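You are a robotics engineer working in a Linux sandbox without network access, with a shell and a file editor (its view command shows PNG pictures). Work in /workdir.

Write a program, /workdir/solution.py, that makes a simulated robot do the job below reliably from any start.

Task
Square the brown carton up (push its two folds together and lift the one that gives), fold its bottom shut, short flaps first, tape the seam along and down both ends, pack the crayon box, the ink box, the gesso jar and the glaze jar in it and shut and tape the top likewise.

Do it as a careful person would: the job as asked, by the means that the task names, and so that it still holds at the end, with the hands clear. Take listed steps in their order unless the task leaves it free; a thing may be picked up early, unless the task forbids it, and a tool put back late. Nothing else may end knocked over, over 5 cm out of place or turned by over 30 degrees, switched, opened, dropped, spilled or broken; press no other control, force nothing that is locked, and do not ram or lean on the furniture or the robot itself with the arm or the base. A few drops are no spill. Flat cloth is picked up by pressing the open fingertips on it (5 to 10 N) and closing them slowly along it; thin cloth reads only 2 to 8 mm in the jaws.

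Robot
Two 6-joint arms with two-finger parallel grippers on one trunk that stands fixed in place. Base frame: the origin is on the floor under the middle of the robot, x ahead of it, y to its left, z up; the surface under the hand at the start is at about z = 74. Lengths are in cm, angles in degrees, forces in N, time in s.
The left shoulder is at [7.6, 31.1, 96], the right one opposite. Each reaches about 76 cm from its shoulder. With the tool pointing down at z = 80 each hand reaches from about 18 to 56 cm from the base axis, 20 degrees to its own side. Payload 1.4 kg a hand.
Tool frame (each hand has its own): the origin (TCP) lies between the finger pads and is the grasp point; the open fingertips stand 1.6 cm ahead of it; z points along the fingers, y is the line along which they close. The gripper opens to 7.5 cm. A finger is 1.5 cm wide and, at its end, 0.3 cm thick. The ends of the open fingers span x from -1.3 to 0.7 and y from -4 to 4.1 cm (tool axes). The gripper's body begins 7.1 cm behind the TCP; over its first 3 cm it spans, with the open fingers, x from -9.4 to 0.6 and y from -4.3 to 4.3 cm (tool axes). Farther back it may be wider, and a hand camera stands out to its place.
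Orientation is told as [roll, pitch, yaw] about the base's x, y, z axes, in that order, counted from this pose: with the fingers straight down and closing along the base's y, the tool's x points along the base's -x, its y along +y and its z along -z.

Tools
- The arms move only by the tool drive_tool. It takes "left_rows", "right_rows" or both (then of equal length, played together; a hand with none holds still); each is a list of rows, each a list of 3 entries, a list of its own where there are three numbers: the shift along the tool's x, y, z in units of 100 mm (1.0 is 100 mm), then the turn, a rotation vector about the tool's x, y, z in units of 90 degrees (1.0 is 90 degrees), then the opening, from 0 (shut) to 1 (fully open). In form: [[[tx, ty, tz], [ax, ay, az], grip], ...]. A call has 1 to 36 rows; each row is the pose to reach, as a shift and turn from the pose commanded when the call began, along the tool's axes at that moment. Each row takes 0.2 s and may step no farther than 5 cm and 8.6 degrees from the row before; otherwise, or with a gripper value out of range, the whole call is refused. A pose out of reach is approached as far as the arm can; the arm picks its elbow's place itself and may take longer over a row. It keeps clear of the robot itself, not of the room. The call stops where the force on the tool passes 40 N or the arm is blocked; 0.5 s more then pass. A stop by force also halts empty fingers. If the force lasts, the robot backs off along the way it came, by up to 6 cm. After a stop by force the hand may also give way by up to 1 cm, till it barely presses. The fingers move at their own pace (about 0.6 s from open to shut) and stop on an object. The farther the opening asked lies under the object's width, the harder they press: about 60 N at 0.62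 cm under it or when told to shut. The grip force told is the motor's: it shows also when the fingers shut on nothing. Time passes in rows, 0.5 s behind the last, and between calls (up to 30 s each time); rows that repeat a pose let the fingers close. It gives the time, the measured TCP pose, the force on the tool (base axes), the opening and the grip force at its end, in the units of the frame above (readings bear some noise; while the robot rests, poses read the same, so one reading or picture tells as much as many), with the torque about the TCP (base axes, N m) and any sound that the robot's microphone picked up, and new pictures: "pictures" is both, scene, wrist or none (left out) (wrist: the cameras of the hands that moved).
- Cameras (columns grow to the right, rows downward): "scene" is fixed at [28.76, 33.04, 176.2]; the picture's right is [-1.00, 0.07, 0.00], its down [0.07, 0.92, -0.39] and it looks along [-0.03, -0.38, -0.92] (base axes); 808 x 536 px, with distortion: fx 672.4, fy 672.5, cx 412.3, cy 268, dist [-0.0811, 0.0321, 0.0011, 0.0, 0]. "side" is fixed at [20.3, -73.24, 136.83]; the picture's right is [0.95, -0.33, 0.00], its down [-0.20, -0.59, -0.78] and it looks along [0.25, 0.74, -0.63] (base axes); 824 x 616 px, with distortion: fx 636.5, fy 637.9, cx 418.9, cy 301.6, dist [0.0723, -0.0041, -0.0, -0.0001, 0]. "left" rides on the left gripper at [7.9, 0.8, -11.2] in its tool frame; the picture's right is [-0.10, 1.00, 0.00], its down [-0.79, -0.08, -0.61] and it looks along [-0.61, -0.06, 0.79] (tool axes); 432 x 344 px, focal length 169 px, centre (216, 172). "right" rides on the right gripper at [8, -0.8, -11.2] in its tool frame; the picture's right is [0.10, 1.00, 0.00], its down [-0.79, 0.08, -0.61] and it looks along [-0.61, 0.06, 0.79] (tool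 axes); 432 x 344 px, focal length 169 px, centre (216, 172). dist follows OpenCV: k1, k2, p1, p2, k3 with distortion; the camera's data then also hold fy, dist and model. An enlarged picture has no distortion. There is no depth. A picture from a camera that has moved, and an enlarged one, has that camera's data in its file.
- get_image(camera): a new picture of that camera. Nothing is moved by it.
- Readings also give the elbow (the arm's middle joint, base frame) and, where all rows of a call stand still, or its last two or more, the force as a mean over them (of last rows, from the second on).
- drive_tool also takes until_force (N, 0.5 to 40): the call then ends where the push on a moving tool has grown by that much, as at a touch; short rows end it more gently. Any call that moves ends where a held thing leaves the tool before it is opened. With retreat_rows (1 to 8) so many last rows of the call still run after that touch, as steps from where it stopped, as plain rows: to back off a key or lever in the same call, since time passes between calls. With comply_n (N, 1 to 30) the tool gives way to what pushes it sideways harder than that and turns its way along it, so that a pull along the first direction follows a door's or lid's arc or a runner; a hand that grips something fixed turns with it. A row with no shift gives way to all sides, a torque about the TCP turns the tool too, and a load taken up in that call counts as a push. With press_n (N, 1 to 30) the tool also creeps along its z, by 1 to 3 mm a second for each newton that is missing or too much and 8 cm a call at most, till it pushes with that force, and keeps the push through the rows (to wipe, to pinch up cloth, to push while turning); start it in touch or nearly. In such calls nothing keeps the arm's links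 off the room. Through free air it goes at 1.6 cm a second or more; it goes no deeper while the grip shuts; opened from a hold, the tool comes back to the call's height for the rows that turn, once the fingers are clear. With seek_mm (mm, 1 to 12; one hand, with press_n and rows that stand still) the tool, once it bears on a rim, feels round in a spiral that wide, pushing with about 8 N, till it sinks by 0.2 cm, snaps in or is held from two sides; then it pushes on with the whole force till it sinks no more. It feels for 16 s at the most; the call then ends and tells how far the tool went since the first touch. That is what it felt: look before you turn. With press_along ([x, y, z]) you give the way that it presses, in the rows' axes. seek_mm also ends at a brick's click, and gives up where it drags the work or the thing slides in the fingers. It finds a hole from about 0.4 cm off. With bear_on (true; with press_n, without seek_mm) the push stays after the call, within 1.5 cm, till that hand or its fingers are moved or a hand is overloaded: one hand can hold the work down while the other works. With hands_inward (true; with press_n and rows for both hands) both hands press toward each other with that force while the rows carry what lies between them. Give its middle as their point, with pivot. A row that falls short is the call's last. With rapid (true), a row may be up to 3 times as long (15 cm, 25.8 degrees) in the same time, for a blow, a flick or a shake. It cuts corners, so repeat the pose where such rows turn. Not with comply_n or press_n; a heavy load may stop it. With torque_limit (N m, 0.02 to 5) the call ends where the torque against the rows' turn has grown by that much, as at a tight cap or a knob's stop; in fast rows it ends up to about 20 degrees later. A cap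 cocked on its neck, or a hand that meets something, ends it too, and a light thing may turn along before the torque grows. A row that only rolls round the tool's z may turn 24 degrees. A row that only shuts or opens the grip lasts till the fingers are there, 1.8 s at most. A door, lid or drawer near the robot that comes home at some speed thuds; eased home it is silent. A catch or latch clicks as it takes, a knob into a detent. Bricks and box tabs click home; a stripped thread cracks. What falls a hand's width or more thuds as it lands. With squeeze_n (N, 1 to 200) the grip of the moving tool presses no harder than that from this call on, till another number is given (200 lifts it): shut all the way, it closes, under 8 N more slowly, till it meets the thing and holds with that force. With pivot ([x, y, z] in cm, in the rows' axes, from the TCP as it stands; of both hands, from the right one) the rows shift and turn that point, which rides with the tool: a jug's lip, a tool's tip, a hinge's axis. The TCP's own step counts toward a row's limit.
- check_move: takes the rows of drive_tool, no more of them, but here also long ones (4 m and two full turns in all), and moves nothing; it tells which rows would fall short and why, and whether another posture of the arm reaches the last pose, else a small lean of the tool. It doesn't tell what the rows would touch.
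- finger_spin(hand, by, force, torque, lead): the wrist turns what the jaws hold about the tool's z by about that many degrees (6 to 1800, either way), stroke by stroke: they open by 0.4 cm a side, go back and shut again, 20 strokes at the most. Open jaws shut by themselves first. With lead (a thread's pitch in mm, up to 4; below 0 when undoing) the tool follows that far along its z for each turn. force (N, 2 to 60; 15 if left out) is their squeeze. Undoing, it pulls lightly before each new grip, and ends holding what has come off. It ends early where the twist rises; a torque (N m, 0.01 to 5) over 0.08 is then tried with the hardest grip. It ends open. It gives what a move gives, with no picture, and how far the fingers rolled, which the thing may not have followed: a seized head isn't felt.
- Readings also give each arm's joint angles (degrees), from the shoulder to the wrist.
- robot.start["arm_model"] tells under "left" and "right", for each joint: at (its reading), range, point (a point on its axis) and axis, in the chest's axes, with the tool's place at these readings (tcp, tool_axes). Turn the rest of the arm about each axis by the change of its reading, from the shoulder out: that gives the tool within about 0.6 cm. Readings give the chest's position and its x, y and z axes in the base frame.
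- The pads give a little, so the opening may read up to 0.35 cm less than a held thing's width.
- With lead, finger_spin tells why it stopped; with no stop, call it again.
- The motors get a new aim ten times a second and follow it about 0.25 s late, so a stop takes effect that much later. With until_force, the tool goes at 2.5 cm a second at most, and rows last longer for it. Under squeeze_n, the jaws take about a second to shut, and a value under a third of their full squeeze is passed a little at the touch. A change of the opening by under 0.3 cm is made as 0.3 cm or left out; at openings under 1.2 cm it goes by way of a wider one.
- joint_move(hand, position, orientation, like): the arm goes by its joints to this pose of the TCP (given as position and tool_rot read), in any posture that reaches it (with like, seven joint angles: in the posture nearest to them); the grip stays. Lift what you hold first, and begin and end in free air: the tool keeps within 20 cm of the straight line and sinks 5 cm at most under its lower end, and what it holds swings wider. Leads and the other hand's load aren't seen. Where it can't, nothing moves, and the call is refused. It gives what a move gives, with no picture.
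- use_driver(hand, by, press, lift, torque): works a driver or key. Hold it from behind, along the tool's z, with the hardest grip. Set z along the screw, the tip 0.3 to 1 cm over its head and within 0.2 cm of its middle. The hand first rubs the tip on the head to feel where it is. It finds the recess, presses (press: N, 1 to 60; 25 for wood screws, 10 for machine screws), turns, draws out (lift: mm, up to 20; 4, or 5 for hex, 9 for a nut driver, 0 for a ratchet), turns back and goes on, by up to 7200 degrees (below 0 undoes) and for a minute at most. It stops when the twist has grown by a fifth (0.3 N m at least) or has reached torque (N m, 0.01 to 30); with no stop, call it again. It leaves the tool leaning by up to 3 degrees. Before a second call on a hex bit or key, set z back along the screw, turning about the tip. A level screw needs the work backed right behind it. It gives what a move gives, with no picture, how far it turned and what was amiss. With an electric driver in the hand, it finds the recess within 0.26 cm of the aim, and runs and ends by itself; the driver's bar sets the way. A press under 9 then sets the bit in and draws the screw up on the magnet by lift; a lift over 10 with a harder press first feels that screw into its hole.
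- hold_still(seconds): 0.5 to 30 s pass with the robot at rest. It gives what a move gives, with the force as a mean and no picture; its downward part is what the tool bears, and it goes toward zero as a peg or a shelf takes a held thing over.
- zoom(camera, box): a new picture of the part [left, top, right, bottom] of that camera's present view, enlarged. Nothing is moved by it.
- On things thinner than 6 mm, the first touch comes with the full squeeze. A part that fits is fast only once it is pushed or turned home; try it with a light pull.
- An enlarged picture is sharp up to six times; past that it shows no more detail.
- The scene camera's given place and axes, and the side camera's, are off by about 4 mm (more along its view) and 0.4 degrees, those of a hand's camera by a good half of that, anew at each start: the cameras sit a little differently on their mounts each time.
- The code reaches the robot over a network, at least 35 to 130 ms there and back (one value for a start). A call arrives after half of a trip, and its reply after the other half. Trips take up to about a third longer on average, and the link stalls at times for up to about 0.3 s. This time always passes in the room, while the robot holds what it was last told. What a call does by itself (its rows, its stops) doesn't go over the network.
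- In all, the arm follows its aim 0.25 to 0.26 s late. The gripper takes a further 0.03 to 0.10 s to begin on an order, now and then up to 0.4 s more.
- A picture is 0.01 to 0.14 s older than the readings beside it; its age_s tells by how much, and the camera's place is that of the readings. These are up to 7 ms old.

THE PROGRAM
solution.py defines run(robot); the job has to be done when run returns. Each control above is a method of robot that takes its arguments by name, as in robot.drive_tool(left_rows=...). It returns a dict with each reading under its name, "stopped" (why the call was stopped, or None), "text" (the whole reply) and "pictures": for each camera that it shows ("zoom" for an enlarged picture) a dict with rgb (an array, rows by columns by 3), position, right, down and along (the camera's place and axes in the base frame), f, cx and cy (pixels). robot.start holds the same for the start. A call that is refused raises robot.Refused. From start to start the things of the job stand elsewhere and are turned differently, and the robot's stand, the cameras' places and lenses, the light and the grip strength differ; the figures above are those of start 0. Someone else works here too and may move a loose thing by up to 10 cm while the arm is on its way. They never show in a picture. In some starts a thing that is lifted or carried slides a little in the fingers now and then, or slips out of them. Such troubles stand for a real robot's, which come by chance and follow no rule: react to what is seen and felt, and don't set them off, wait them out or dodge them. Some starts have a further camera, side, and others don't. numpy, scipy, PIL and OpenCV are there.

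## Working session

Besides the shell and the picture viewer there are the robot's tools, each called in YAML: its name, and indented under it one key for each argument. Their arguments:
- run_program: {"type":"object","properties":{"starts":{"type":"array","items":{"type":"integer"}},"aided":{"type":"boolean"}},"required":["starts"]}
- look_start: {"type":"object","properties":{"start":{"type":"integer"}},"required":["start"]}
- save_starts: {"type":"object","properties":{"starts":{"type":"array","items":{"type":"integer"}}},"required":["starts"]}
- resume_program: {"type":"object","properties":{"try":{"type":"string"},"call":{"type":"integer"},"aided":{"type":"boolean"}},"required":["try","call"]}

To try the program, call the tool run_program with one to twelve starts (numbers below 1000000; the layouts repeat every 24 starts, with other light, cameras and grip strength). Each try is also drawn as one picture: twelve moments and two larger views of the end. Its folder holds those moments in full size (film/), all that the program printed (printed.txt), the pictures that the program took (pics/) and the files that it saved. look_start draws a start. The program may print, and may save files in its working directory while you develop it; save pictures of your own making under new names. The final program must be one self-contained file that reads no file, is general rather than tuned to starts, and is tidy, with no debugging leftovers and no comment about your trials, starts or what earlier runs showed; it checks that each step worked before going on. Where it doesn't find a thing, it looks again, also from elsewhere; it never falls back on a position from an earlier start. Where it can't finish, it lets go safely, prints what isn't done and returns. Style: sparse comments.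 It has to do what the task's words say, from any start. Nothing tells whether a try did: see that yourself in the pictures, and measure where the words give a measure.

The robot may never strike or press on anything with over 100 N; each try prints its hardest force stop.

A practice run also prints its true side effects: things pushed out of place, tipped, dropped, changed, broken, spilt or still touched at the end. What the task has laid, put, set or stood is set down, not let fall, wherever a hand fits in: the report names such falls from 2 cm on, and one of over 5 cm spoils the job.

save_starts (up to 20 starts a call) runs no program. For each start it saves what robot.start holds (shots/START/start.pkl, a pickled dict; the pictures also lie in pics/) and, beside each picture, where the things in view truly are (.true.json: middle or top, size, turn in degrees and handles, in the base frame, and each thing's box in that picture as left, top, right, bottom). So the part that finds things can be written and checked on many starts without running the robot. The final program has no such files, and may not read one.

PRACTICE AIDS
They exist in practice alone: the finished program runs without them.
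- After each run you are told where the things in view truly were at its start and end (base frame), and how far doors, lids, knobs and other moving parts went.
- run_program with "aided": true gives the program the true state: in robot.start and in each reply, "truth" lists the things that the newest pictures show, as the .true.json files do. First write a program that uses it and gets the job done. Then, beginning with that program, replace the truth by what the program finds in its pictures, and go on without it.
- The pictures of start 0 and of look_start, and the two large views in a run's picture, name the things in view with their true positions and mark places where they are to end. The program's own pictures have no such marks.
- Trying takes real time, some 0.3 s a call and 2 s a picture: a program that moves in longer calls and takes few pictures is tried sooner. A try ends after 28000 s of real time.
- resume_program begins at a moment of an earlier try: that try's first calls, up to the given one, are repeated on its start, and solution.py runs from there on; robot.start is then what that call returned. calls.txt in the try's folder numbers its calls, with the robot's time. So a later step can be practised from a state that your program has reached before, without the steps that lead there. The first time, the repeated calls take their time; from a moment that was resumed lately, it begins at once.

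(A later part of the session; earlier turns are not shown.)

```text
truly, at the start (base frame, cm): crayon box middle [46.6, 11.0, 75.2], turned -83.0 degrees; brown carton inside top [38.1, -9.0, 82.3], turned -82.0 degrees; ink box middle [57.9, 9.6, 75.8], turned -174.0 degrees; gesso jar middle [37.0, 8.4, 76.0], turned -86.0 degrees; glaze jar middle [38.2, 18.5, 76.0], turned 20.0 degrees; brown carton left bottom flap middle [33.4, -6.6, 74.8], turned to 0.0 degrees (shut 90.0, open 0.0); brown carton front bottom flap middle [33.5, -9.6, 74.2], turned to 0.0 degrees (shut 90.0, open 0.0); brown carton left wall middle [42.1, -5.4, 74.8], turned to 2.0 degrees (shut 90.0, open 0.0); brown carton back bottom flap middle [35.7, -25.4, 75.1], turned to 0.0 degrees (shut 90.0, open 0.0); brown carton right bottom flap middle [36.5, -28.4, 74.5], turned to -0.0 degrees (shut 90.0, open 0.0); brown carton back wall middle [44.8, -24.2, 75.1], turned to 178.0 degrees (shut 90.0, open 0.0); brown carton left top flap middle [50.7, -4.1, 74.8], turned to 0.0 degrees (shut 90.0, open 0.0); brown carton front top flap middle [51.6, -7.0, 74.2], turned to 0.0 degrees (shut 90.0, open 0.0); brown carton right wall middle [45.2, -27.2, 74.5], turned to 2.0 degrees (shut 90.0, open 0.0); brown carton back top flap middle [53.8, -22.9, 75.1], turned to 0.0 degrees (shut 90.0, open 0.0); brown carton right top flap middle [53.8, -25.9, 74.5], turned to -0.0 degrees (shut 90.0, open 0.0)
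truly, at the end (base frame, cm): brown carton middle [47.7, -10.9, 79.2], turned -50.0 degrees; crayon box middle [41.0, -10.2, 75.9], turned 126.0 degrees; brown carton inside top [41.5, -16.2, 74.8], turned -50.0 degrees; ink box middle [35.6, -13.6, 76.5], turned -49.0 degrees; gesso jar middle [46.8, -16.9, 76.7], turned -132.0 degrees; glaze jar middle [42.6, -22.2, 77.2], turned -58.0 degrees; ledge peg middle [37.5, -79.0, 75.8], turned -90.0 degrees; easel top rail middle [50.0, -59.5, 74.7], turned 0.0 degrees; red tape gun middle [49.7, -47.0, 76.9], turned -4.0 degrees; easel mast middle [50.4, -65.0, 74.6], turned -90.0 degrees; easel upright middle [50.5, -70.0, 74.7], turned -90.0 degrees; ledge peg middle [37.5, -83.5, 75.8], turned -90.0 degrees; brown carton back wall middle [35.2, -21.5, 79.2], turned to 90.2 degrees (shut 90.0, open 0.0); easel upright middle [50.5, -75.0, 74.7], turned -90.0 degrees; brown carton back top flap middle [38.3, -18.9, 84.3], turned to 90.1 degrees (shut 90.0, open 0.0); brown carton right top flap middle [46.1, -21.6, 83.9], turned to 89.9 degrees (shut 90.0, open 0.0)
truly, parts that move: brown carton left bottom flap turns from 90 (shut) to 0 (open) degrees: 0 at the start, 0 to 116.6 on the way, 89.7 at the end; brown carton front bottom flap turns from 90 (shut) to 0 (open) degrees: 0 at the start, -0.9 to 90.3 on the way, 90 at the end; brown carton left wall turns from 90 (shut) to 0 (open) degrees: 2 at the start, 2 to 135 on the way, 89.8 at the end; brown carton back bottom flap turns from 90 (shut) to 0 (open) degrees: 0 at the start, -1.2 to 90.3 on the way, 90 at the end; brown carton right bottom flap turns from 90 (shut) to 0 (open) degrees: -0 at the start, -0 to 117.7 on the way, 89.7 at the end; brown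 carton back wall turns from 90 (shut) to 0 (open) degrees: 178 at the start, 45 to 178 on the way, 90.2 at the end; brown carton left top flap turns from 90 (shut) to 0 (open) degrees: 0 at the start, -2 to 116.2 on the way, 89.9 at the end; brown carton front top flap turns from 90 (shut) to 0 (open) degrees: 0 at the start, -0.8 to 90.3 on the way, 90.2 at the end
Trying again: the tape gun does not sit well in the hand.
Trying again: a move was cut short: stopped in row 5 (left hand): the held thing left the tool; the commanded pose is now the measured one.
Trying again: a move was cut short: stopped in row 11 (left hand): the held thing left the tool; the commanded pose is now the measured one.
Trying again: a move was cut short: stopped in row 10 (right hand): the held thing left the tool; the commanded pose is now the measured one.
The carton is packed and taped.

start 219: the program ran to its end; ended at 1246 s after 520 calls; force stops 0; side effects: none; picture: runs/070_start219/film.png
truly, at the start (base frame, cm): brown carton middle [49.0, -3.5, 74.2], turned -90.0 degrees; crayon box middle [48.5, 17.5, 75.2], turned -87.0 degrees; brown carton inside top [44.5, -3.5, 82.3], turned -90.0 degrees; ink box middle [63.5, 19.2, 75.8], turned -75.0 degrees; gesso jar middle [33.9, 15.5, 76.0], turned 64.0 degrees; glaze jar middle [37.8, 24.0, 76.0], turned -117.0 degrees; brown carton back bottom flap middle [39.9, -19.5, 75.1], turned to 0.0 degrees (shut 90.0, open 0.0); brown carton front bottom flap middle [39.9, -3.5, 74.2], turned to 0.0 degrees (shut 90.0, open 0.0); brown carton left bottom flap middle [40.3, -0.5, 74.8], turned to 0.0 degrees (shut 90.0, open 0.0); brown carton right bottom flap middle [40.2, -22.5, 74.5], turned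 to -0.0 degrees (shut 90.0, open 0.0); brown carton back wall middle [49.0, -19.5, 75.1], turned to 178.0 degrees (shut 90.0, open 0.0); brown carton left wall middle [49.0, -0.5, 74.8], turned to 2.0 degrees (shut 90.0, open 0.0); brown carton right wall middle [49.0, -22.5, 74.5], turned to 2.0 degrees (shut 90.0, open 0.0); brown carton left top flap middle [57.7, -0.5, 74.8], turned to 0.0 degrees (shut 90.0, open 0.0); brown carton back top flap middle [58.1, -19.5, 75.1], turned to 0.0 degrees (shut 90.0, open 0.0); brown carton front top flap middle [58.1, -3.5, 74.2], turned to 0.0 degrees (shut 90.0, open 0.0)
truly, at the end (base frame, cm): brown carton middle [47.5, -8.6, 79.2], turned -45.0 degrees; crayon box middle [40.6, -8.6, 75.9], turned 131.0 degrees; brown carton inside top [41.8, -14.4, 74.8], turned -45.0 degrees; ink box middle [35.6, -12.6, 76.5], turned 137.0 degrees; gesso jar middle [47.1, -14.7, 76.7], turned 3.0 degrees; glaze jar middle [44.4, -21.5, 76.7], turned 156.0 degrees; ledge peg middle [37.5, -74.0, 75.8], turned -90.0 degrees; easel top rail middle [50.0, -54.5, 74.7], turned 0.0 degrees; ledge peg middle [37.5, -78.5, 75.8], turned -90.0 degrees; easel mast middle [50.4, -60.0, 74.6], turned -90.0 degrees; easel upright middle [50.5, -65.0, 74.7], turned -90.0 degrees; easel upright middle [50.5, -70.0, 74.7], turned -90.0 degrees; red tape gun middle [51.1, -41.2, 76.9], turned 0.0 degrees; brass rail nut middle [37.5, -84.0, 74.7], turned 180.0 degrees; brown carton back wall middle [36.0, -20.2, 79.2], turned to 90.3 degrees (shut 90.0, open 0.0); brown carton back top flap middle [38.9, -17.4, 84.3], turned to 90.2 degrees (shut 90.0, open 0.0)
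truly, parts that move: brown carton back bottom flap turns from 90 (shut) to 0 (open) degrees: 0 at the start, -1.3 to 90.3 on the way, 90 at the end; brown carton front bottom flap turns from 90 (shut) to 0 (open) degrees: 0 at the start, -0.7 to 90.3 on the way, 90 at the end; brown carton left bottom flap turns from 90 (shut) to 0 (open) degrees: 0 at the start, 0 to 117.2 on the way, 89.7 at the end; brown carton right bottom flap turns from 90 (shut) to 0 (open) degrees: -0 at the start, -0 to 118.2 on the way, 89.7 at the end; brown carton back wall turns from 90 (shut) to 0 (open) degrees: 178 at the start, 45 to 178 on the way, 90.3 at the end; brown carton left wall turns from 90 (shut) to 0 (open) degrees: 2 at the start, 2 to 135 on the way, 89.7 at the end; brown carton right wall turns from 90 (shut) to 0 (open) degrees: 2 at the start, 2 to 135 on the way, 89.7 at the end; brown carton left top flap turns from 90 (shut) to 0 (open) degrees: 0 at the start, -1.6 to 116.9 on the way, 90 at the end
The carton is packed and taped.

start 221: the program ran to its end; ended at 1008 s after 360 calls; force stops 0; side effects: none; picture: runs/070_start221/film.png
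truly, at the start (base frame, cm): brown carton middle [44.8, -12.9, 74.2], turned -94.0 degrees; crayon box middle [39.3, 12.2, 75.2], turned -84.0 degrees; brown carton inside top [40.4, -12.6, 82.3], turned -94.0 degrees; ink box middle [53.3, 8.0, 75.8], turned -96.0 degrees; gesso jar middle [31.4, 13.4, 76.0], turned -171.0 degrees; glaze jar middle [49.9, 17.7, 76.0], turned 16.0 degrees; brown carton left bottom flap middle [36.4, -9.2, 74.8], turned to 0.0 degrees (shut 90.0, open 0.0); brown carton front bottom flap middle [35.7, -12.2, 74.2], turned to 0.0 degrees (shut 90.0, open 0.0); brown carton left wall middle [45.1, -9.9, 74.8], turned to 2.0 degrees (shut 90.0, open 0.0); brown carton back bottom flap middle [34.5, -28.1, 75.1], turned to 0.0 degrees (shut 90.0, open 0.0); brown carton right bottom flap middle [34.6, -31.2, 74.5], turned to -0.0 degrees (shut 90.0, open 0.0); brown carton back wall middle [43.6, -28.9, 75.1], turned to 178.0 degrees (shut 90.0, open 0.0); brown carton right wall middle [43.4, -31.9, 74.5], turned to 2.0 degrees (shut 90.0, open 0.0); brown carton left top flap middle [53.8, -10.6, 74.8], turned to 0.0 degrees (shut 90.0, open 0.0); brown carton front top flap middle [53.9, -13.6, 74.2], turned to 0.0 degrees (shut 90.0, open 0.0); brown carton back top flap middle [52.7, -29.6, 75.1], turned to 0.0 degrees (shut 90.0, open 0.0)
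truly, at the end (base frame, cm): brown carton middle [34.9, -21.6, 87.1], turned -46.0 degrees; crayon box middle [39.3, 12.2, 75.2], turned -84.0 degrees; brown carton inside top [40.8, -15.9, 91.6], turned -46.0 degrees; ink box middle [53.3, 8.0, 75.8], turned -96.0 degrees; gesso jar middle [31.4, 13.4, 76.0], turned -171.0 degrees; glaze jar middle [49.9, 17.7, 76.0], turned 16.0 degrees; brown carton left wall middle [33.0, -7.9, 87.1], turned to 89.8 degrees (shut 90.0, open 0.0); brown carton left bottom flap middle [35.8, -10.8, 92.1], turned to 86.4 degrees (shut 90.0, open 0.0); brown carton left top flap middle [33.0, -7.9, 78.4], turned to 0.0 degrees (shut 90.0, open 0.0); brown carton back bottom flap middle [44.7, -12.1, 95.2], turned to 42.3 degrees (shut 90.0, open 0.0); brown carton back wall middle [46.7, -10.2, 87.1], turned to 90.2 degrees (shut 90.0, open 0.0); brown carton front bottom flap middle [36.8, -19.7, 95.3], turned to 41.0 degrees (shut 90.0, open 0.0); brown carton back top flap middle [46.6, -10.2, 78.0], turned to 0.9 degrees (shut 90.0, open 0.0); brown carton right bottom flap middle [45.8, -21.0, 92.1], turned to 86.6 degrees (shut 90.0, open 0.0); easel top rail middle [45.0, -59.5, 74.7], turned 0.0 degrees; brown carton front top flap middle [34.9, -21.6, 78.0], turned to 0.3 degrees (shut 90.0, open 0.0)
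truly, parts that move: brown carton left bottom flap turns from 90 (shut) to 0 (open) degrees: 0 at the start, 0 to 116.5 on the way, 86.4 at the end; brown carton front bottom flap turns from 90 (shut) to 0 (open) degrees: 0 at the start, -1.1 to 76.2 on the way, 41 at the end; brown carton left wall turns from 90 (shut) to 0 (open) degrees: 2 at the start, 2 to 135 on the way, 89.8 at the end; brown carton back bottom flap turns from 90 (shut) to 0 (open) degrees: 0 at the start, -1.4 to 77.7 on the way, 42.3 at the end; brown carton right bottom flap turns from 90 (shut) to 0 (open) degrees: -0 at the start, -0 to 117.5 on the way, 86.6 at the end; brown carton back wall turns from 90 (shut) to 0 (open) degrees: 178 at the start, 45 to 178 on the way, 90.2 at the end; brown carton right wall turns from 90 (shut) to 0 (open) degrees: 2 at the start, 2 to 135 on the way, 89.8 at the end; brown carton left top flap turns from 90 (shut) to 0 (open) degrees: 0 at the start, 0 to 0 on the way, 0 at the end
Trying again: a move was cut short: stopped in row 27 (right hand): the held thing left the tool; the commanded pose is now the measured one.
Once more: the tape gun is not to be seen.
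Trying again: the tape gun is not to be seen.
Trying again: the tape gun is not to be seen.
Trying again: there is no room or reach to take the tape gun.
Trying again: there is no room or reach to take the tape gun.
Trying again: there is no room or reach to take the tape gun.
Trying again: there is no room or reach to take the tape gun.
Trying again: there is no room or reach to take the tape gun.
Giving up: it did not work in several tries. Not done: tape the bottom, set the carton straight, lay it on its side, stand it up, pack the crayon box, pack the ink box, pack the gesso jar, pack the glaze jar, fold the short top flaps, fold the near top flap, fold the far top flap, tape the top, put the tape gun back.
Trying again: there is no room or reach to take the tape gun.
Once more: the tape gun is not to be seen.
Once more: the tape gun is not to be seen.
While letting go: the tape gun is not to be seen.
```

```bash
cd /workdir; ls runs | tail -15; cat runs/070_start221/printed.txt | tail -30; ls runs/070_start221 runs/070_start221/film; ls runs/070_start221/pics | tail -30; wc -l src/* solution.py
```

```text
069_start120
069_start128
069_start98
070_start201
070_start203
070_start204
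070_start205
070_start206
070_start207
070_start208
070_start212
070_start215
070_start217
070_start219
070_start221
Trying again: a move was cut short: stopped in row 27 (right hand): the held thing left the tool; the commanded pose is now the measured one.
Once more: the tape gun is not to be seen.
Trying again: the tape gun is not to be seen.
Trying again: the tape gun is not to be seen.
Trying again: there is no room or reach to take the tape gun.
Trying again: there is no room or reach to take the tape gun.
Trying again: there is no room or reach to take the tape gun.
Trying again: there is no room or reach to take the tape gun.
Trying again: there is no room or reach to take the tape gun.
Giving up: it did not work in several tries. Not done: tape the bottom, set the carton straight, lay it on its side, stand it up, pack the crayon box, pack the ink box, pack the gesso jar, pack the glaze jar, fold the short top flaps, fold the near top flap, fold the far top flap, tape the top, put the tape gun back.
Trying again: there is no room or reach to take the tape gun.
Once more: the tape gun is not to be seen.
Once more: the tape gun is not to be seen.
While letting go: the tape gun is not to be seen.
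runs/070_start221:
calls.txt
film
film.png
pics
printed.txt
solution.py

runs/070_start221/film:
00_0s.png
01_38s.png
02_77s.png
03_119s.png
04_206s.png
05_310s.png
06_443s.png
07_583s.png
08_804s.png
09_881s.png
10_945s.png
11_1008s.png
379_zoom.json
379_zoom.png
383_zoom.json
383_zoom.png
384_zoom.json
384_zoom.png
385_scene.json
385_scene.png
387_zoom.json
387_zoom.png
389_zoom.json
389_zoom.png
391_zoom.json
391_zoom.png
392_scene.json
392_scene.png
395_zoom.json
395_zoom.png
396_zoom.json
396_zoom.png
397_zoom.json
397_zoom.png
399_zoom.json
399_zoom.png
400_zoom.json
400_zoom.png
403_zoom.json
403_zoom.png
404_zoom.json
404_zoom.png
   228 src/a_geometry.py
   228 src/b_view.py
   189 src/c_rig.py
   108 src/d_calibrate.py
   138 src/e_things.py
   216 src/f_bench.py
   234 src/g_fold.py
   127 src/h_hold.py
   200 src/i_tape.py
   118 src/j_pack.py
   121 src/k_job.py
  1888 solution.py
  3795 total
```

View /workdir/runs/070_start221/film.png

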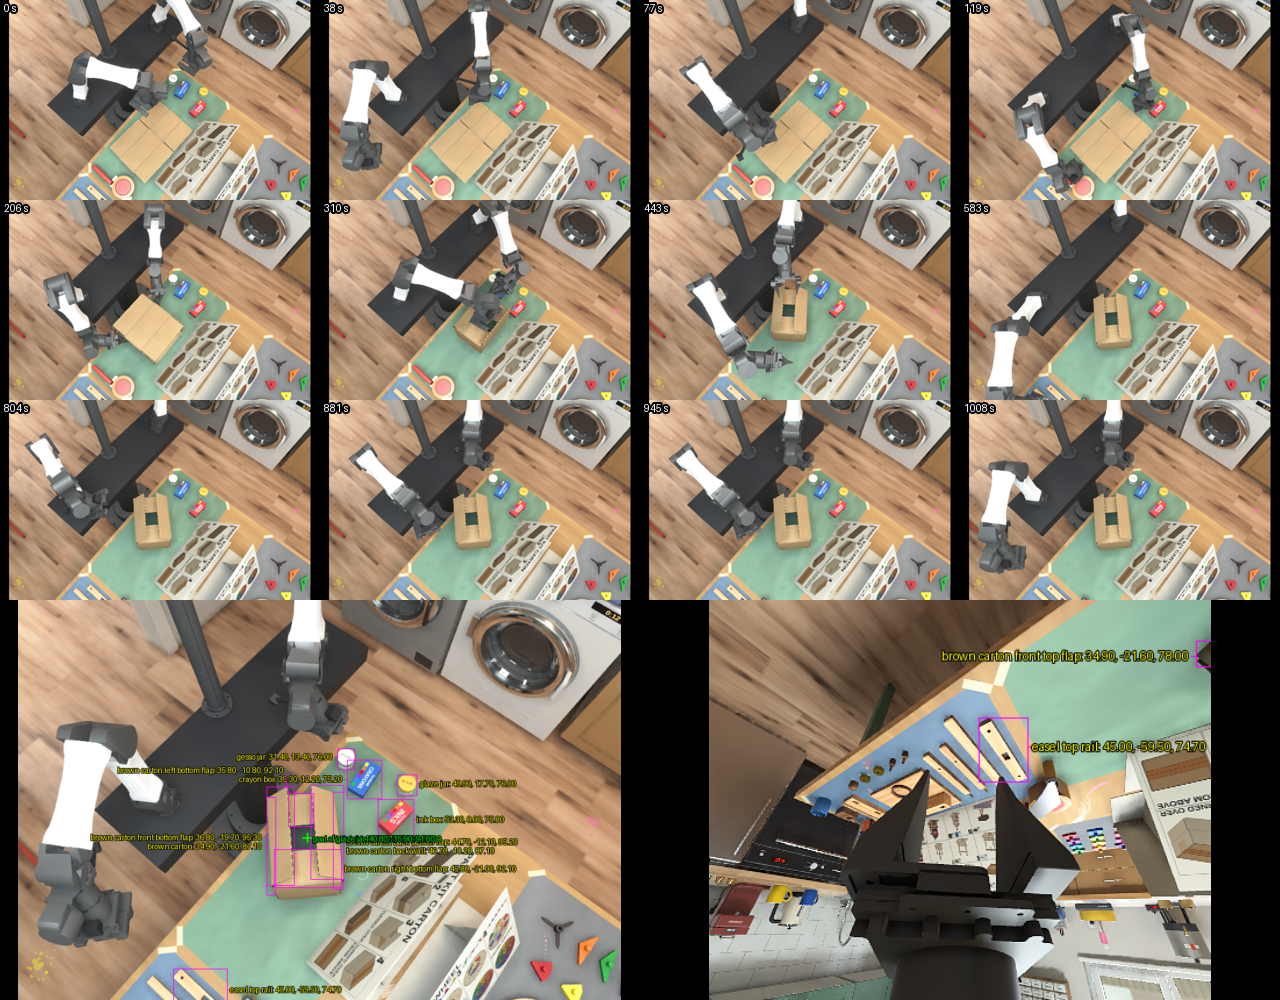

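```bash
cd /workdir; grep -n -i "left the tool" runs/070_start221/calls.txt | head; sed -n 1,5p runs/070_start221/calls.txt | cut -c1-250; wc -l runs/070_start221/calls.txt; ls runs/070_start221/pics/*.png | sed 's/.*\///' | tr '\n' ' '
```

```text
1 3.5 s drive_tool
2 6.9 s drive_tool
3 10.6 s drive_tool
4 10.7 s get_image
5 13.0 s drive_tool
360 runs/070_start221/calls.txt
000_left.png 000_right.png 000_scene.png 000_side.png 005_left.png 008_left.png 010_left.png 012_left.png 015_left.png 017_left.png 020_left.png 022_left.png 025_left.png 027_left.png 030_left.png 034_right.png 037_right.png 039_right.png 041_right.png 044_right.png 046_right.png 048_right.png 051_right.png 054_right.png 056_right.png 059_right.png 061_scene.png 062_zoom.png 066_zoom.png 067_zoom.png 068_zoom.png 092_zoom.png 093_zoom.png 094_zoom.png 098_zoom.png 099_zoom.png 100_zoom.png 110_zoom.png 111_zoom.png 112_zoom.png 116_zoom.png 117_zoom.png 118_zoom.png 126_zoom.png 127_zoom.png 128_zoom.png 132_zoom.png 133_zoom.png 134_zoom.png 150_zoom.png 151_zoom.png 152_zoom.png 154_zoom.png 155_zoom.png 157_zoom.png 169_zoom.png 170_zoom.png 171_zoom.png 175_zoom.png 176_zoom.png 187_zoom.png 188_zoom.png 199_zoom.png 200_zoom.png 203_zoom.png 204_zoom.png 205_zoom.png 207_zoom.png 208_zoom.png 209_zoom.png 211_zoom.png 212_zoom.png 213_zoom.png 214_scene.png 218_zoom.png 219_zoom.png 220_zoom.png 223_zoom.png 224_zoom.png 227_zoom.png 228_zoom.png 229_zoom.png 233_zoom.png 234_zoom.png 235_zoom.png 238_zoom.png 239_zoom.png 240_zoom.png 249_zoom.png 250_zoom.png 251_zoom.png 254_zoom.png 256_zoom.png 259_zoom.png 261_zoom.png 262_scene.png 265_zoom.png 266_zoom.png 267_zoom.png 269_zoom.png 270_zoom.png 274_zoom.png 275_zoom.png 278_zoom.png 279_zoom.png 280_zoom.png 283_zoom.png 285_zoom.png 287_zoom.png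 289_zoom.png 291_scene.png 294_zoom.png 295_zoom.png 296_zoom.png 298_zoom.png 299_zoom.png 303_zoom.png 304_zoom.png 307_zoom.png 308_zoom.png 309_zoom.png 313_zoom.png 314_zoom.png 315_zoom.png 320_zoom.png 321_zoom.png 322_zoom.png 326_zoom.png 327_zoom.png 328_zoom.png 332_zoom.png 333_zoom.png 334_zoom.png 339_zoom.png 340_zoom.png 341_zoom.png 343_scene.png 345_zoom.png 347_zoom.png 349_zoom.png 350_scene.png 353_zoom.png 354_zoom.png 355_zoom.png 357_zoom.png 358_zoom.png 362_zoom.png 363_zoom.png 364_scene.png 366_zoom.png 368_zoom.png 370_zoom.png 371_scene.png 374_zoom.png 375_zoom.png 376_zoom.png 378_zoom.png 379_zoom.png 383_zoom.png 384_zoom.png 385_scene.png 387_zoom.png 389_zoom.png 391_zoom.png 392_scene.png 395_zoom.png 396_zoom.png 397_zoom.png 399_zoom.png 400_zoom.png 403_zoom.png 404_zoom.png 
```

```bash
cd /workdir; cat src/i_tape.py src/h_hold.py
```

```text
# ---------------------------------------------------------------- taping

# The hand on the gun's handle: grips to turn it on the table, and the grip to work with.
TURNING = [tool(HANDLE + [along, 0, -0.5], pitch=pitch) for along, pitch in ((3.5, 20), (3.5, 28), (2, 35), (0, 40))]
WORKING = pose(HANDLE + [3.5, 0, -0.7], axes([sin(25), 0, -cos(25)], EX))
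# Where the roller's middle runs, from the middle of the seam, and how hard it has to press for the tape to stick.
END, TOP, LOW, PRESS = LENGTH / 2 + BOARD + ROLLER_RADIUS, BOARD + ROLLER_RADIUS, -7.0, 5.0
HEEL = TIP + 0.6 * EX


class Taper(Handler):
    gun_home = None

    def gun_way(self, goal):
        """The gun is drawn back before it turns, and turned before it is pushed home."""
        A, B = (self.gun.frame(x) @ self.held['right'][1] for x in (None, goal))
        late = 2.0 if B[0, 3] < A[0, 3] else 0.5
        return [pose(blend(A, B, s)[:3, 3], blend(A, B, s ** late)[:3, :3]) for s in np.linspace(0, 1, 7)]

    def slide_gun(self, pick_goal):
        """Turns the gun on the table, for the wrist cannot take the working grip the way it lies."""
        rig, gun = self.rig, self.gun
        room = lambda grip: min(self.grip_room('right', gun, grip, [self.board()], x) for x in (gun.x, self.gun_home))
        self.grasp('right', gun, lambda: choose(TURNING, room, 1, 'take the tape gun'))
        if self.gun_home is None:
            self.gun_home = gun.x.copy()
        goal = pick_goal()
        way = self.gun_way(goal)
        rig.glide(*[{'right': moved(T, 0.2 * EZ)} for T in way], {'right': way[-1]}, cm=1, deg=4)
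        gun.x = goal.copy()
        self.let_go('right', self.opening(gun))
        rig.glide({'right': moved(way[-1], 3 * EZ)}, {'right': backed(way[-1])}, cm=1.5)

    def gun_dock(self):
        gun, turning = self.held['right']
        beyond_mat = Block(np.eye(4), [0, -150, 0], [150, self.right - 6, self.table + 2])
        others = [self.board(), beyond_mat, Block(self.carton.frame(), [-9, -12, -20], [9, 12, 20])] + [thing.shape() for thing in self.loose]
        pivot = at(gun.frame(self.gun_home), turning[:3, 3])

        def dock(dx, dy, yaw):
            return np.array([*(pivot + [dx, dy, 0] - rot(EZ, yaw) @ turning[:3, 3])[:2], yaw, self.table])

        def room(x):
            swept = np.vstack([carried(T @ inv(turning), gun.balls) for T in self.gun_way(x)[2:]])
            return min(*(self.grip_room('right', gun, grip, others, x) for grip in (turning, WORKING)),
                       at(gun.frame(x), HANDLE)[0] - self.front - 2, *(block.gap(swept) - 0.5 for block in others))

        docks = [dock(dx, dy, yaw) for dx in (-4, -7, -2, -10, 0, -13, -16) for dy in (0, 2, -1.5, 4) for yaw in (36, 30, 42, 24, 50)]
        return choose(docks, room, 1.2, 'turn the tape gun')

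    def take_gun(self):
        if self.gun_home is None or self.grip_room('right', self.gun, WORKING, self.neighbours(self.gun)) < 0:
            self.slide_gun(self.gun_dock)
        self.grasp('right', self.gun, lambda: WORKING)
        self.lift('right')

    def gauge_gun(self):
        """Measures how the gun sits in the hand, as the cameras see it."""
        T, (gun, grip) = self.rig.tcp('right'), self.held['right']
        place = lambda x: T @ nudge([0, 0, 0, 0, x[6], 0]) @ inv(grip) @ nudge(x[:6])
        build = lambda x: Shape([(solid, place(x)) for solid in gun.solids], self.carton.parts())
        views = self.look(place(np.zeros(7))[:3, 3], 20)
        slips = [[along, 0, down, 0, 0, 0, turn] for along in (0, 1, -1) for down in (0, -0.8, -1.6, -2.4) for turn in (0, -5, 5)]
        x = max(slips, key=lambda x: build(np.array(x, float)).score(views, 0.5)[0])
        x = refine(build, x, views, [1, 1, 1, 3, 3, 3, 4])
        note('gauge', x, np.array(build(x).quality(views)), len(views))
        if build(x).quality(views)[0] < FOUND or norm(at(inv(place(x)), T[:3, 3]) - grip[:3, 3]) > 1.4:
            raise Trouble('the tape gun does not sit well in the hand')
        self.hold('right', gun, inv(place(x)) @ T)

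    def roller(self, rim, grip, y, z, lean, force=(0, 0)):
        """The right hand with the roller at y, z from the middle of the seam, the handle leaning the way of the tape."""
        T = rim @ pose([0, y, z], rot(EX, -lean) @ axes(-EX, -EZ)) @ pose(-ROLLER) @ grip
        return self.push('right', T, rim[:3, 1:3] @ force, at(inv(grip), ROLLER))

    def astride(self, rim, z, force=0.0):
        """The open left hand on both long flaps."""
        return self.push('left', rim @ tool([0, 5 + 0.4 * max(z - 7, 0), z], -90, 55, point=HEEL), -force * EZ, HEEL)

    def aside(self, rim, z, force=0.0):
        """The shut left hand on the carton's far left corner, out of the gun's way."""
        return self.push('left', rim @ tool([6.5, 8, z], -140, 50, twist=-30, point=HEEL), -force * EZ, HEEL)

    def taping_room(self, spot):
        rim, left, blocks = self.carton.rim(spot), self.rig.arm['left'], self.neighbours(self.carton, self.gun)
        lefts = [self.aside(rim, 0), self.aside(rim, 3), self.aside(rim, 0, 22), self.astride(rim, 11), self.astride(rim, 0, 18)]
        stations = [(-END - 5, LOW, 0), (-END, LOW, 0, (PRESS, 0)), (-END - 0.5, 0.5, 0), (-END - 2.5, 4, 15),
                    (END + 1.6, TOP, 55), (END + 1.6, -2, 55), (END + 10, LOW, 5)]
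        rights = [self.roller(rim, WORKING, *station) for station in stations]
        holder = left.balls(left.joints(lefts[0]))
        return min(self.merit('left', lefts, blocks), self.merit('right', rights, [], 0.3, holder + [0, 0, 0, 3]),
                   self.merit('right', rights, blocks, 0.3, holder, carried(inv(WORKING), self.gun.balls)))

    def taping_spot(self, tilt):
        """Where the carton can be taped, and drawn to by its far flap."""
        blocks = self.neighbours(self.carton)
        pinches = lambda spot: [self.flap_pinch(self.carton.rim(spot), FAR, tilt, 42, out) for out in (0, 6)]
        room = lambda spot: min(self.taping_room(spot), self.merit('left', pinches(spot), blocks))
        return choose(self.spots(False, *TAPING), room, 1, 'tape the carton')

    def tape(self):
        """Runs tape up the right end, along the seam and down the left end, while the left hand holds the carton down."""
        rig, carton = self.rig, self.carton
        roller = lambda *where: {'right': self.roller(carton.rim(), self.held['right'][1], *where)}
        astride = lambda *where: {'left': self.astride(carton.rim(), *where)}
        aside = lambda *where: {'left': self.aside(carton.rim(), *where)}
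        roller_is = lambda: at(inv(carton.rim()) @ rig.tcp('right') @ inv(self.held['right'][1]), ROLLER)[1:]

        def bear_down(hand, force):
            rig.glide(hand(3), cm=1.5)
            rig.glide(hand(2, 3), hand(BOARD, force), cm=0.7, rest=1)
            note('hold', at(inv(carton.rim()) @ rig.tcp('left'), HEEL))
            if abs(at(inv(carton.rim()) @ rig.tcp('left'), HEEL)[2]) > 1:
                raise Trouble('the left hand does not bear on the flaps')

        def set_roller(y, z, lean, force):
            rig.glide(roller(y, z, lean), roller(y, z, lean, force), cm=0.5, deg=2, rest=2)
            note('set', roller_is(), rig.heard)
            if norm(roller_is() - (y, z)) > 2.2:
                raise Trouble('the roller does not bear on the carton')
            return roller_is()

        def roll(*stations):
            rig.glide(*[roller(*station) for station in stations], cm=0.6, deg=2.5, rest=1)
            note('rolled', roller_is(), rig.heard)
            self.check_hold('right')
            if 'rip' not in rig.heard:
                raise Trouble('the tape does not stick')

        low = -5.2 if self.taped else LOW
        self.make_room(self.taping_room, TAPING, -1)
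        self.take_gun()
        rig.grip['left'] = 1.0
        self.hover(carton, lambda: {**astride(11), **roller(-END - 5, low, 0)})
        self.gauge_gun()
        rig.glide(astride(7), cm=1.5)
        bear_down(astride, 18)
        try:
            rig.glide(roller(-END - 1.5, low, 0), cm=1.5)
            y = set_roller(-END, low, 0, (PRESS, 0))[0]
            roll((y, low, 0, (PRESS, 0)), (y, -0.7, 0, (PRESS, 0)))
            rig.glide(roller(y, 0, 0, (1.5, 0)), roller(y, TOP + 0.3, 8), roller(-LENGTH / 2 + 1, TOP + 0.6, 0), cm=0.6, deg=2)
            z = set_roller(-LENGTH / 2 + 1, TOP, 0, (0, -1.5 * PRESS))[1]
            roll((-LENGTH / 2 + 1, z, 0, (0, -1.5 * PRESS)), (-3, z, 0, (0.5, -1.5 * PRESS)))
            rig.glide(astride(BOARD), astride(3), cm=1.5)
            rig.grip['left'] = 0.0
            bear_down(aside, 22)
            roll((4, z, 30, (0.5, -1.3 * PRESS)), (LENGTH / 2 - 1, z, 55, (0.5, -PRESS)))
            rig.glide(roller(LENGTH / 2, z, 55, (0.5, -1)), roller(END + 1.6, z, 55), roller(END + 1.6, -2, 55), cm=0.6, deg=2, rest=2)
            y = set_roller(END, -2, 55, (-PRESS, -0.5))[0]
            roll((y, -2, 55, (-PRESS, -0.5)), (y, low, 55, (-PRESS, -0.5)))
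            for out in range(0, 13, 2):
                rig.glide(roller(END + out, low, max(55 - 5 * out, 0)), cm=0.7, deg=3)
                if 'snap' in rig.heard:
                    break
            note('cut', out, rig.heard)
            carton.x[5:] = 90
        finally:
            self.leave_carton()
        self.set_down('right')

    def seam_taped(self):
        """Whether the flaps lie flat, and no stretch of the seam or of its ends is seen to be bare."""
        carton = self.carton
        views = self.inspect()
        carton.scan(views, LONG, (90, 58, 50, 42, 34))
        if carton.x[5 + FAR] < 90:
            carton.x[[5 + flap for flap in SHORT]] = 70
            return False
        carton.x[5:] = 90
        right_end = at(carton.rim(), -END * EY)
        self.watch('right', right_end, carton.x[2] - 135, (45, 55, 35), 45)
        views = views + [self.rig.view('right', right_end, 15)]
        stretches = [((0, y, BOARD), EZ) for y in np.linspace(-9.5, 9.5, 7)]
        stretches += [((0, end * (LENGTH / 2 + BOARD), z), end * EY) for end in (1, -1) for z in (-1.2, -3)]
        seen = np.full(len(stretches), np.nan)
        for view in views:
            rim, redness = carton.rim(carton.fit([view], 1.4, 0)[0]), np.log(cv2.blur(view.rgb, (5, 5)) + 5.0) @ [1, 0, -1]
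            for i, (p, normal) in enumerate(stretches):
                P = at(rim, [p + off * normal + np.outer([-4.2, -1.1, 1.1, 4.2], EX) for off in (0, 0.4, -0.4)])
                if unit(view.eye - P[0, 1]) @ rim[:3, :3] @ normal > 0.25 and view.sample(view.unhidden(), P).min() > 0.9:
                    # Tape is redder than the card on both sides of it.
                    card, tape, more_tape, more_card = view.sample(redness, P).T
                    seen[i] = np.fmax(seen[i], np.minimum(tape - card, more_tape - more_card).max())
        note('tape', seen)
        return not (seen < 0.12).any()

    def leave_carton(self):
        """Takes the gun off whichever face it is on, so far that the tape is cut, and lifts the left hand."""
        rig, rim, grip = self.rig, self.carton.rim(), self.held['right'][1]
        roller = lambda *where: {'right': self.roller(rim, grip, *where)}
        gun = inv(rim) @ rig.tcp('right') @ inv(grip)
        (_, y, z), lean = at(gun, ROLLER), max(bearing(-gun[2:0:-1, 0]), 15)
        y += 2 * np.sign(y) * (abs(y) > LENGTH / 2)
        rig.glide({'right': rig.tcp('right')}, roller(y, z, lean), cm=1)
        rig.glide({'left': rig.tcp('left')}, {'left': backed(rig.tcp('left'))}, cm=1.5)
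        self.park('left')
        rig.glide(roller(y, 4, lean), roller(0, 10, 10), cm=2)


# ---------------------------------------------------------------- picking up and setting down

def backed(T):
    """The pose from which a grip is approached."""
    return moved(T, 4 * EZ - 4 * T[:3, 2])


class Handler(Folder):
    def __init__(self, robot):
        super().__init__(robot)
        self.held = {}

    def opening(self, thing):
        return min(1.0, (thing.width + 3.2) / SPAN)

    def grip_room(self, side, thing, grip, blocks, x=None):
        T = thing.frame(x) @ grip
        above = carried(T, PALM)[:, 2] - PALM[:, 3] - self.table
        return min(above.min(), self.merit(side, [T, backed(T), moved(T, 8 * EZ)], blocks, self.opening(thing), load=PALM[:0]))

    def hold(self, side, thing, grip):
        self.held[side] = thing, grip
        self.rig.load[side] = carried(inv(grip), thing.balls)
        self.rig.weight[side] = thing.weight[0] * EZ, at(inv(grip), thing.weight[1])

    def unload(self, side):
        self.held.pop(side, None)
        self.rig.load[side], self.rig.weight[side] = None, (ZERO, ZERO)

    def holds(self, side):
        return side in self.held and self.rig.width(side) > self.held[side][0].width - 1.2

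    def check_hold(self, side):
        if not self.holds(side):
            raise Trouble(f'the {self.held[side][0].name} slipped out of the fingers')

    def grasp(self, side, thing, pick_grip):
        """Shuts the jaws on a thing; pick_grip() gives the hand's pose in its frame, for where it is now."""
        rig = self.rig
        self.park(OTHER[side])
        rig.grip[side] = self.opening(thing)
        self.hover(thing, lambda: {side: backed(thing.frame() @ pick_grip())})
        grip = pick_grip()
        T = thing.frame() @ grip
        rig.glide({side: backed(T)}, {side: moved(T, 2.5 * EZ)}, cm=1.5, rest=1)
        rig.settle({side: T}, {side: TIP}, 0.15)
        if not -0.7 < rig.jaws(side, 0.0, squeeze_n=200 if thing is self.gun else 45) - thing.width < 0.9:
            raise Trouble(f'the fingers missed the {thing.name}')
        self.hold(side, thing, grip)
        return grip

    def lift(self, side):
        T = self.rig.aim(side)
        self.rig.glide({side: moved(T, 2 * EZ)}, cm=0.4, deg=2, rest=1)
        self.check_hold(side)
        self.rig.glide({side: moved(T, 8 * EZ)}, cm=1.5)
        self.check_hold(side)

    def let_go(self, side, opening):
        self.unload(side)
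        self.rig.glide({side: self.rig.tcp(side)}, rest=1)
        self.rig.jaws(side, opening)

    def set_down(self, side, x=None):
        """Sets what the hand holds on the table, by default where it came from, if need be turned a little."""
        rig, (thing, grip) = self.rig, self.held[side]
        places = [(thing.x if x is None else x) + [0, 0, turn, 0] for turn in (0, 4, -4, 8, -8, 14, -14)]
        x = best(places, lambda x: self.grip_room(side, thing, grip, [], x), 0.3)[1]
        T = thing.frame(x) @ grip
        self.travel(side, moved(T, 8 * EZ))
        rig.glide({side: moved(T, 2 * EZ)}, cm=1.5)
        self.check_hold(side)
        rig.glide({side: moved(T, -0.3 * EZ)}, cm=0.4, rest=1)
        self.let_go(side, self.opening(thing))
        thing.x = x
        rig.glide({side: moved(T, 3 * EZ)}, {side: backed(T)}, cm=1.5)

    def recover(self):
        """Frees both hands, backs them away from what they may touch, and finds what has slipped from them."""
        fallen = [self.held[side][0] for side in self.held if not self.holds(side)]
        for side, (thing, grip) in list(self.held.items()):
            if thing in fallen:
                thing.x[:2] = (self.rig.stop[side] @ inv(grip))[:2, 3]
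                self.unload(side)
        self.withdraw()
        for side in list(self.held):
            self.set_down(side)
        for thing in fallen:
            self.find_fallen(thing)

    def find_fallen(self, thing):
        self.rig.wait(2)
        if thing is self.gun:
            return self.see(thing)
        for swerve in (0, 40, -30):
            views = self.look_round(np.r_[thing.x[:2], self.table], 30, swerve)
            self.carton.x = self.carton.fit(views, 4, 9)[0]
            ways = ways_of(thing)
            self.loose.remove(thing)
            for way in ways:
                way.x = thing.x.copy()
                way.x, way.quality = self.fit(way, views, 14, 90)
            found = max(ways, key=lambda way: way.quality)
            note('fallen', [(way.x, way.quality) for way in ways])
            self.loose.insert(0, found if found.quality > 1.5 * FOUND else thing)
            if found.quality > 1.5 * FOUND:
                return
            if self.inside(thing):
                return self.loose.remove(thing)
        self.see(thing)

    def inside(self, thing):
        """Whether the thing is seen in the carton: at rest on its floor, or else by its colour."""
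        floor = Thing.frame(self.carton)
        self.park('left')
        self.watch('right', floor[:3, 3], bearing(self.rig.arm['right'].base - floor[:3, 3]), (3, 10))
        view, walls = self.rig.view('right', floor[:3, 3], 16), self.carton.parts()
        for way in ways_of(thing):
            way.x = self.carton.x[:4] + [0, 0, 90, 0.5]
            edge, colour, _ = way.shape(way.fit([view], 9, 90, walls)[0], walls).quality([view])
            note('inside', thing.name, edge, colour)
            if edge > 1.5 * FOUND and colour > -0.5:
                return True
        X, Y = np.mgrid[-7.5:8:0.5, -10.5:11:0.5]
        return (view.sample(view.colour(thing.colour), at(floor, np.dstack([X, Y, np.full(X.shape, 3.5)]))) > 0).sum() / 4 > 12
```

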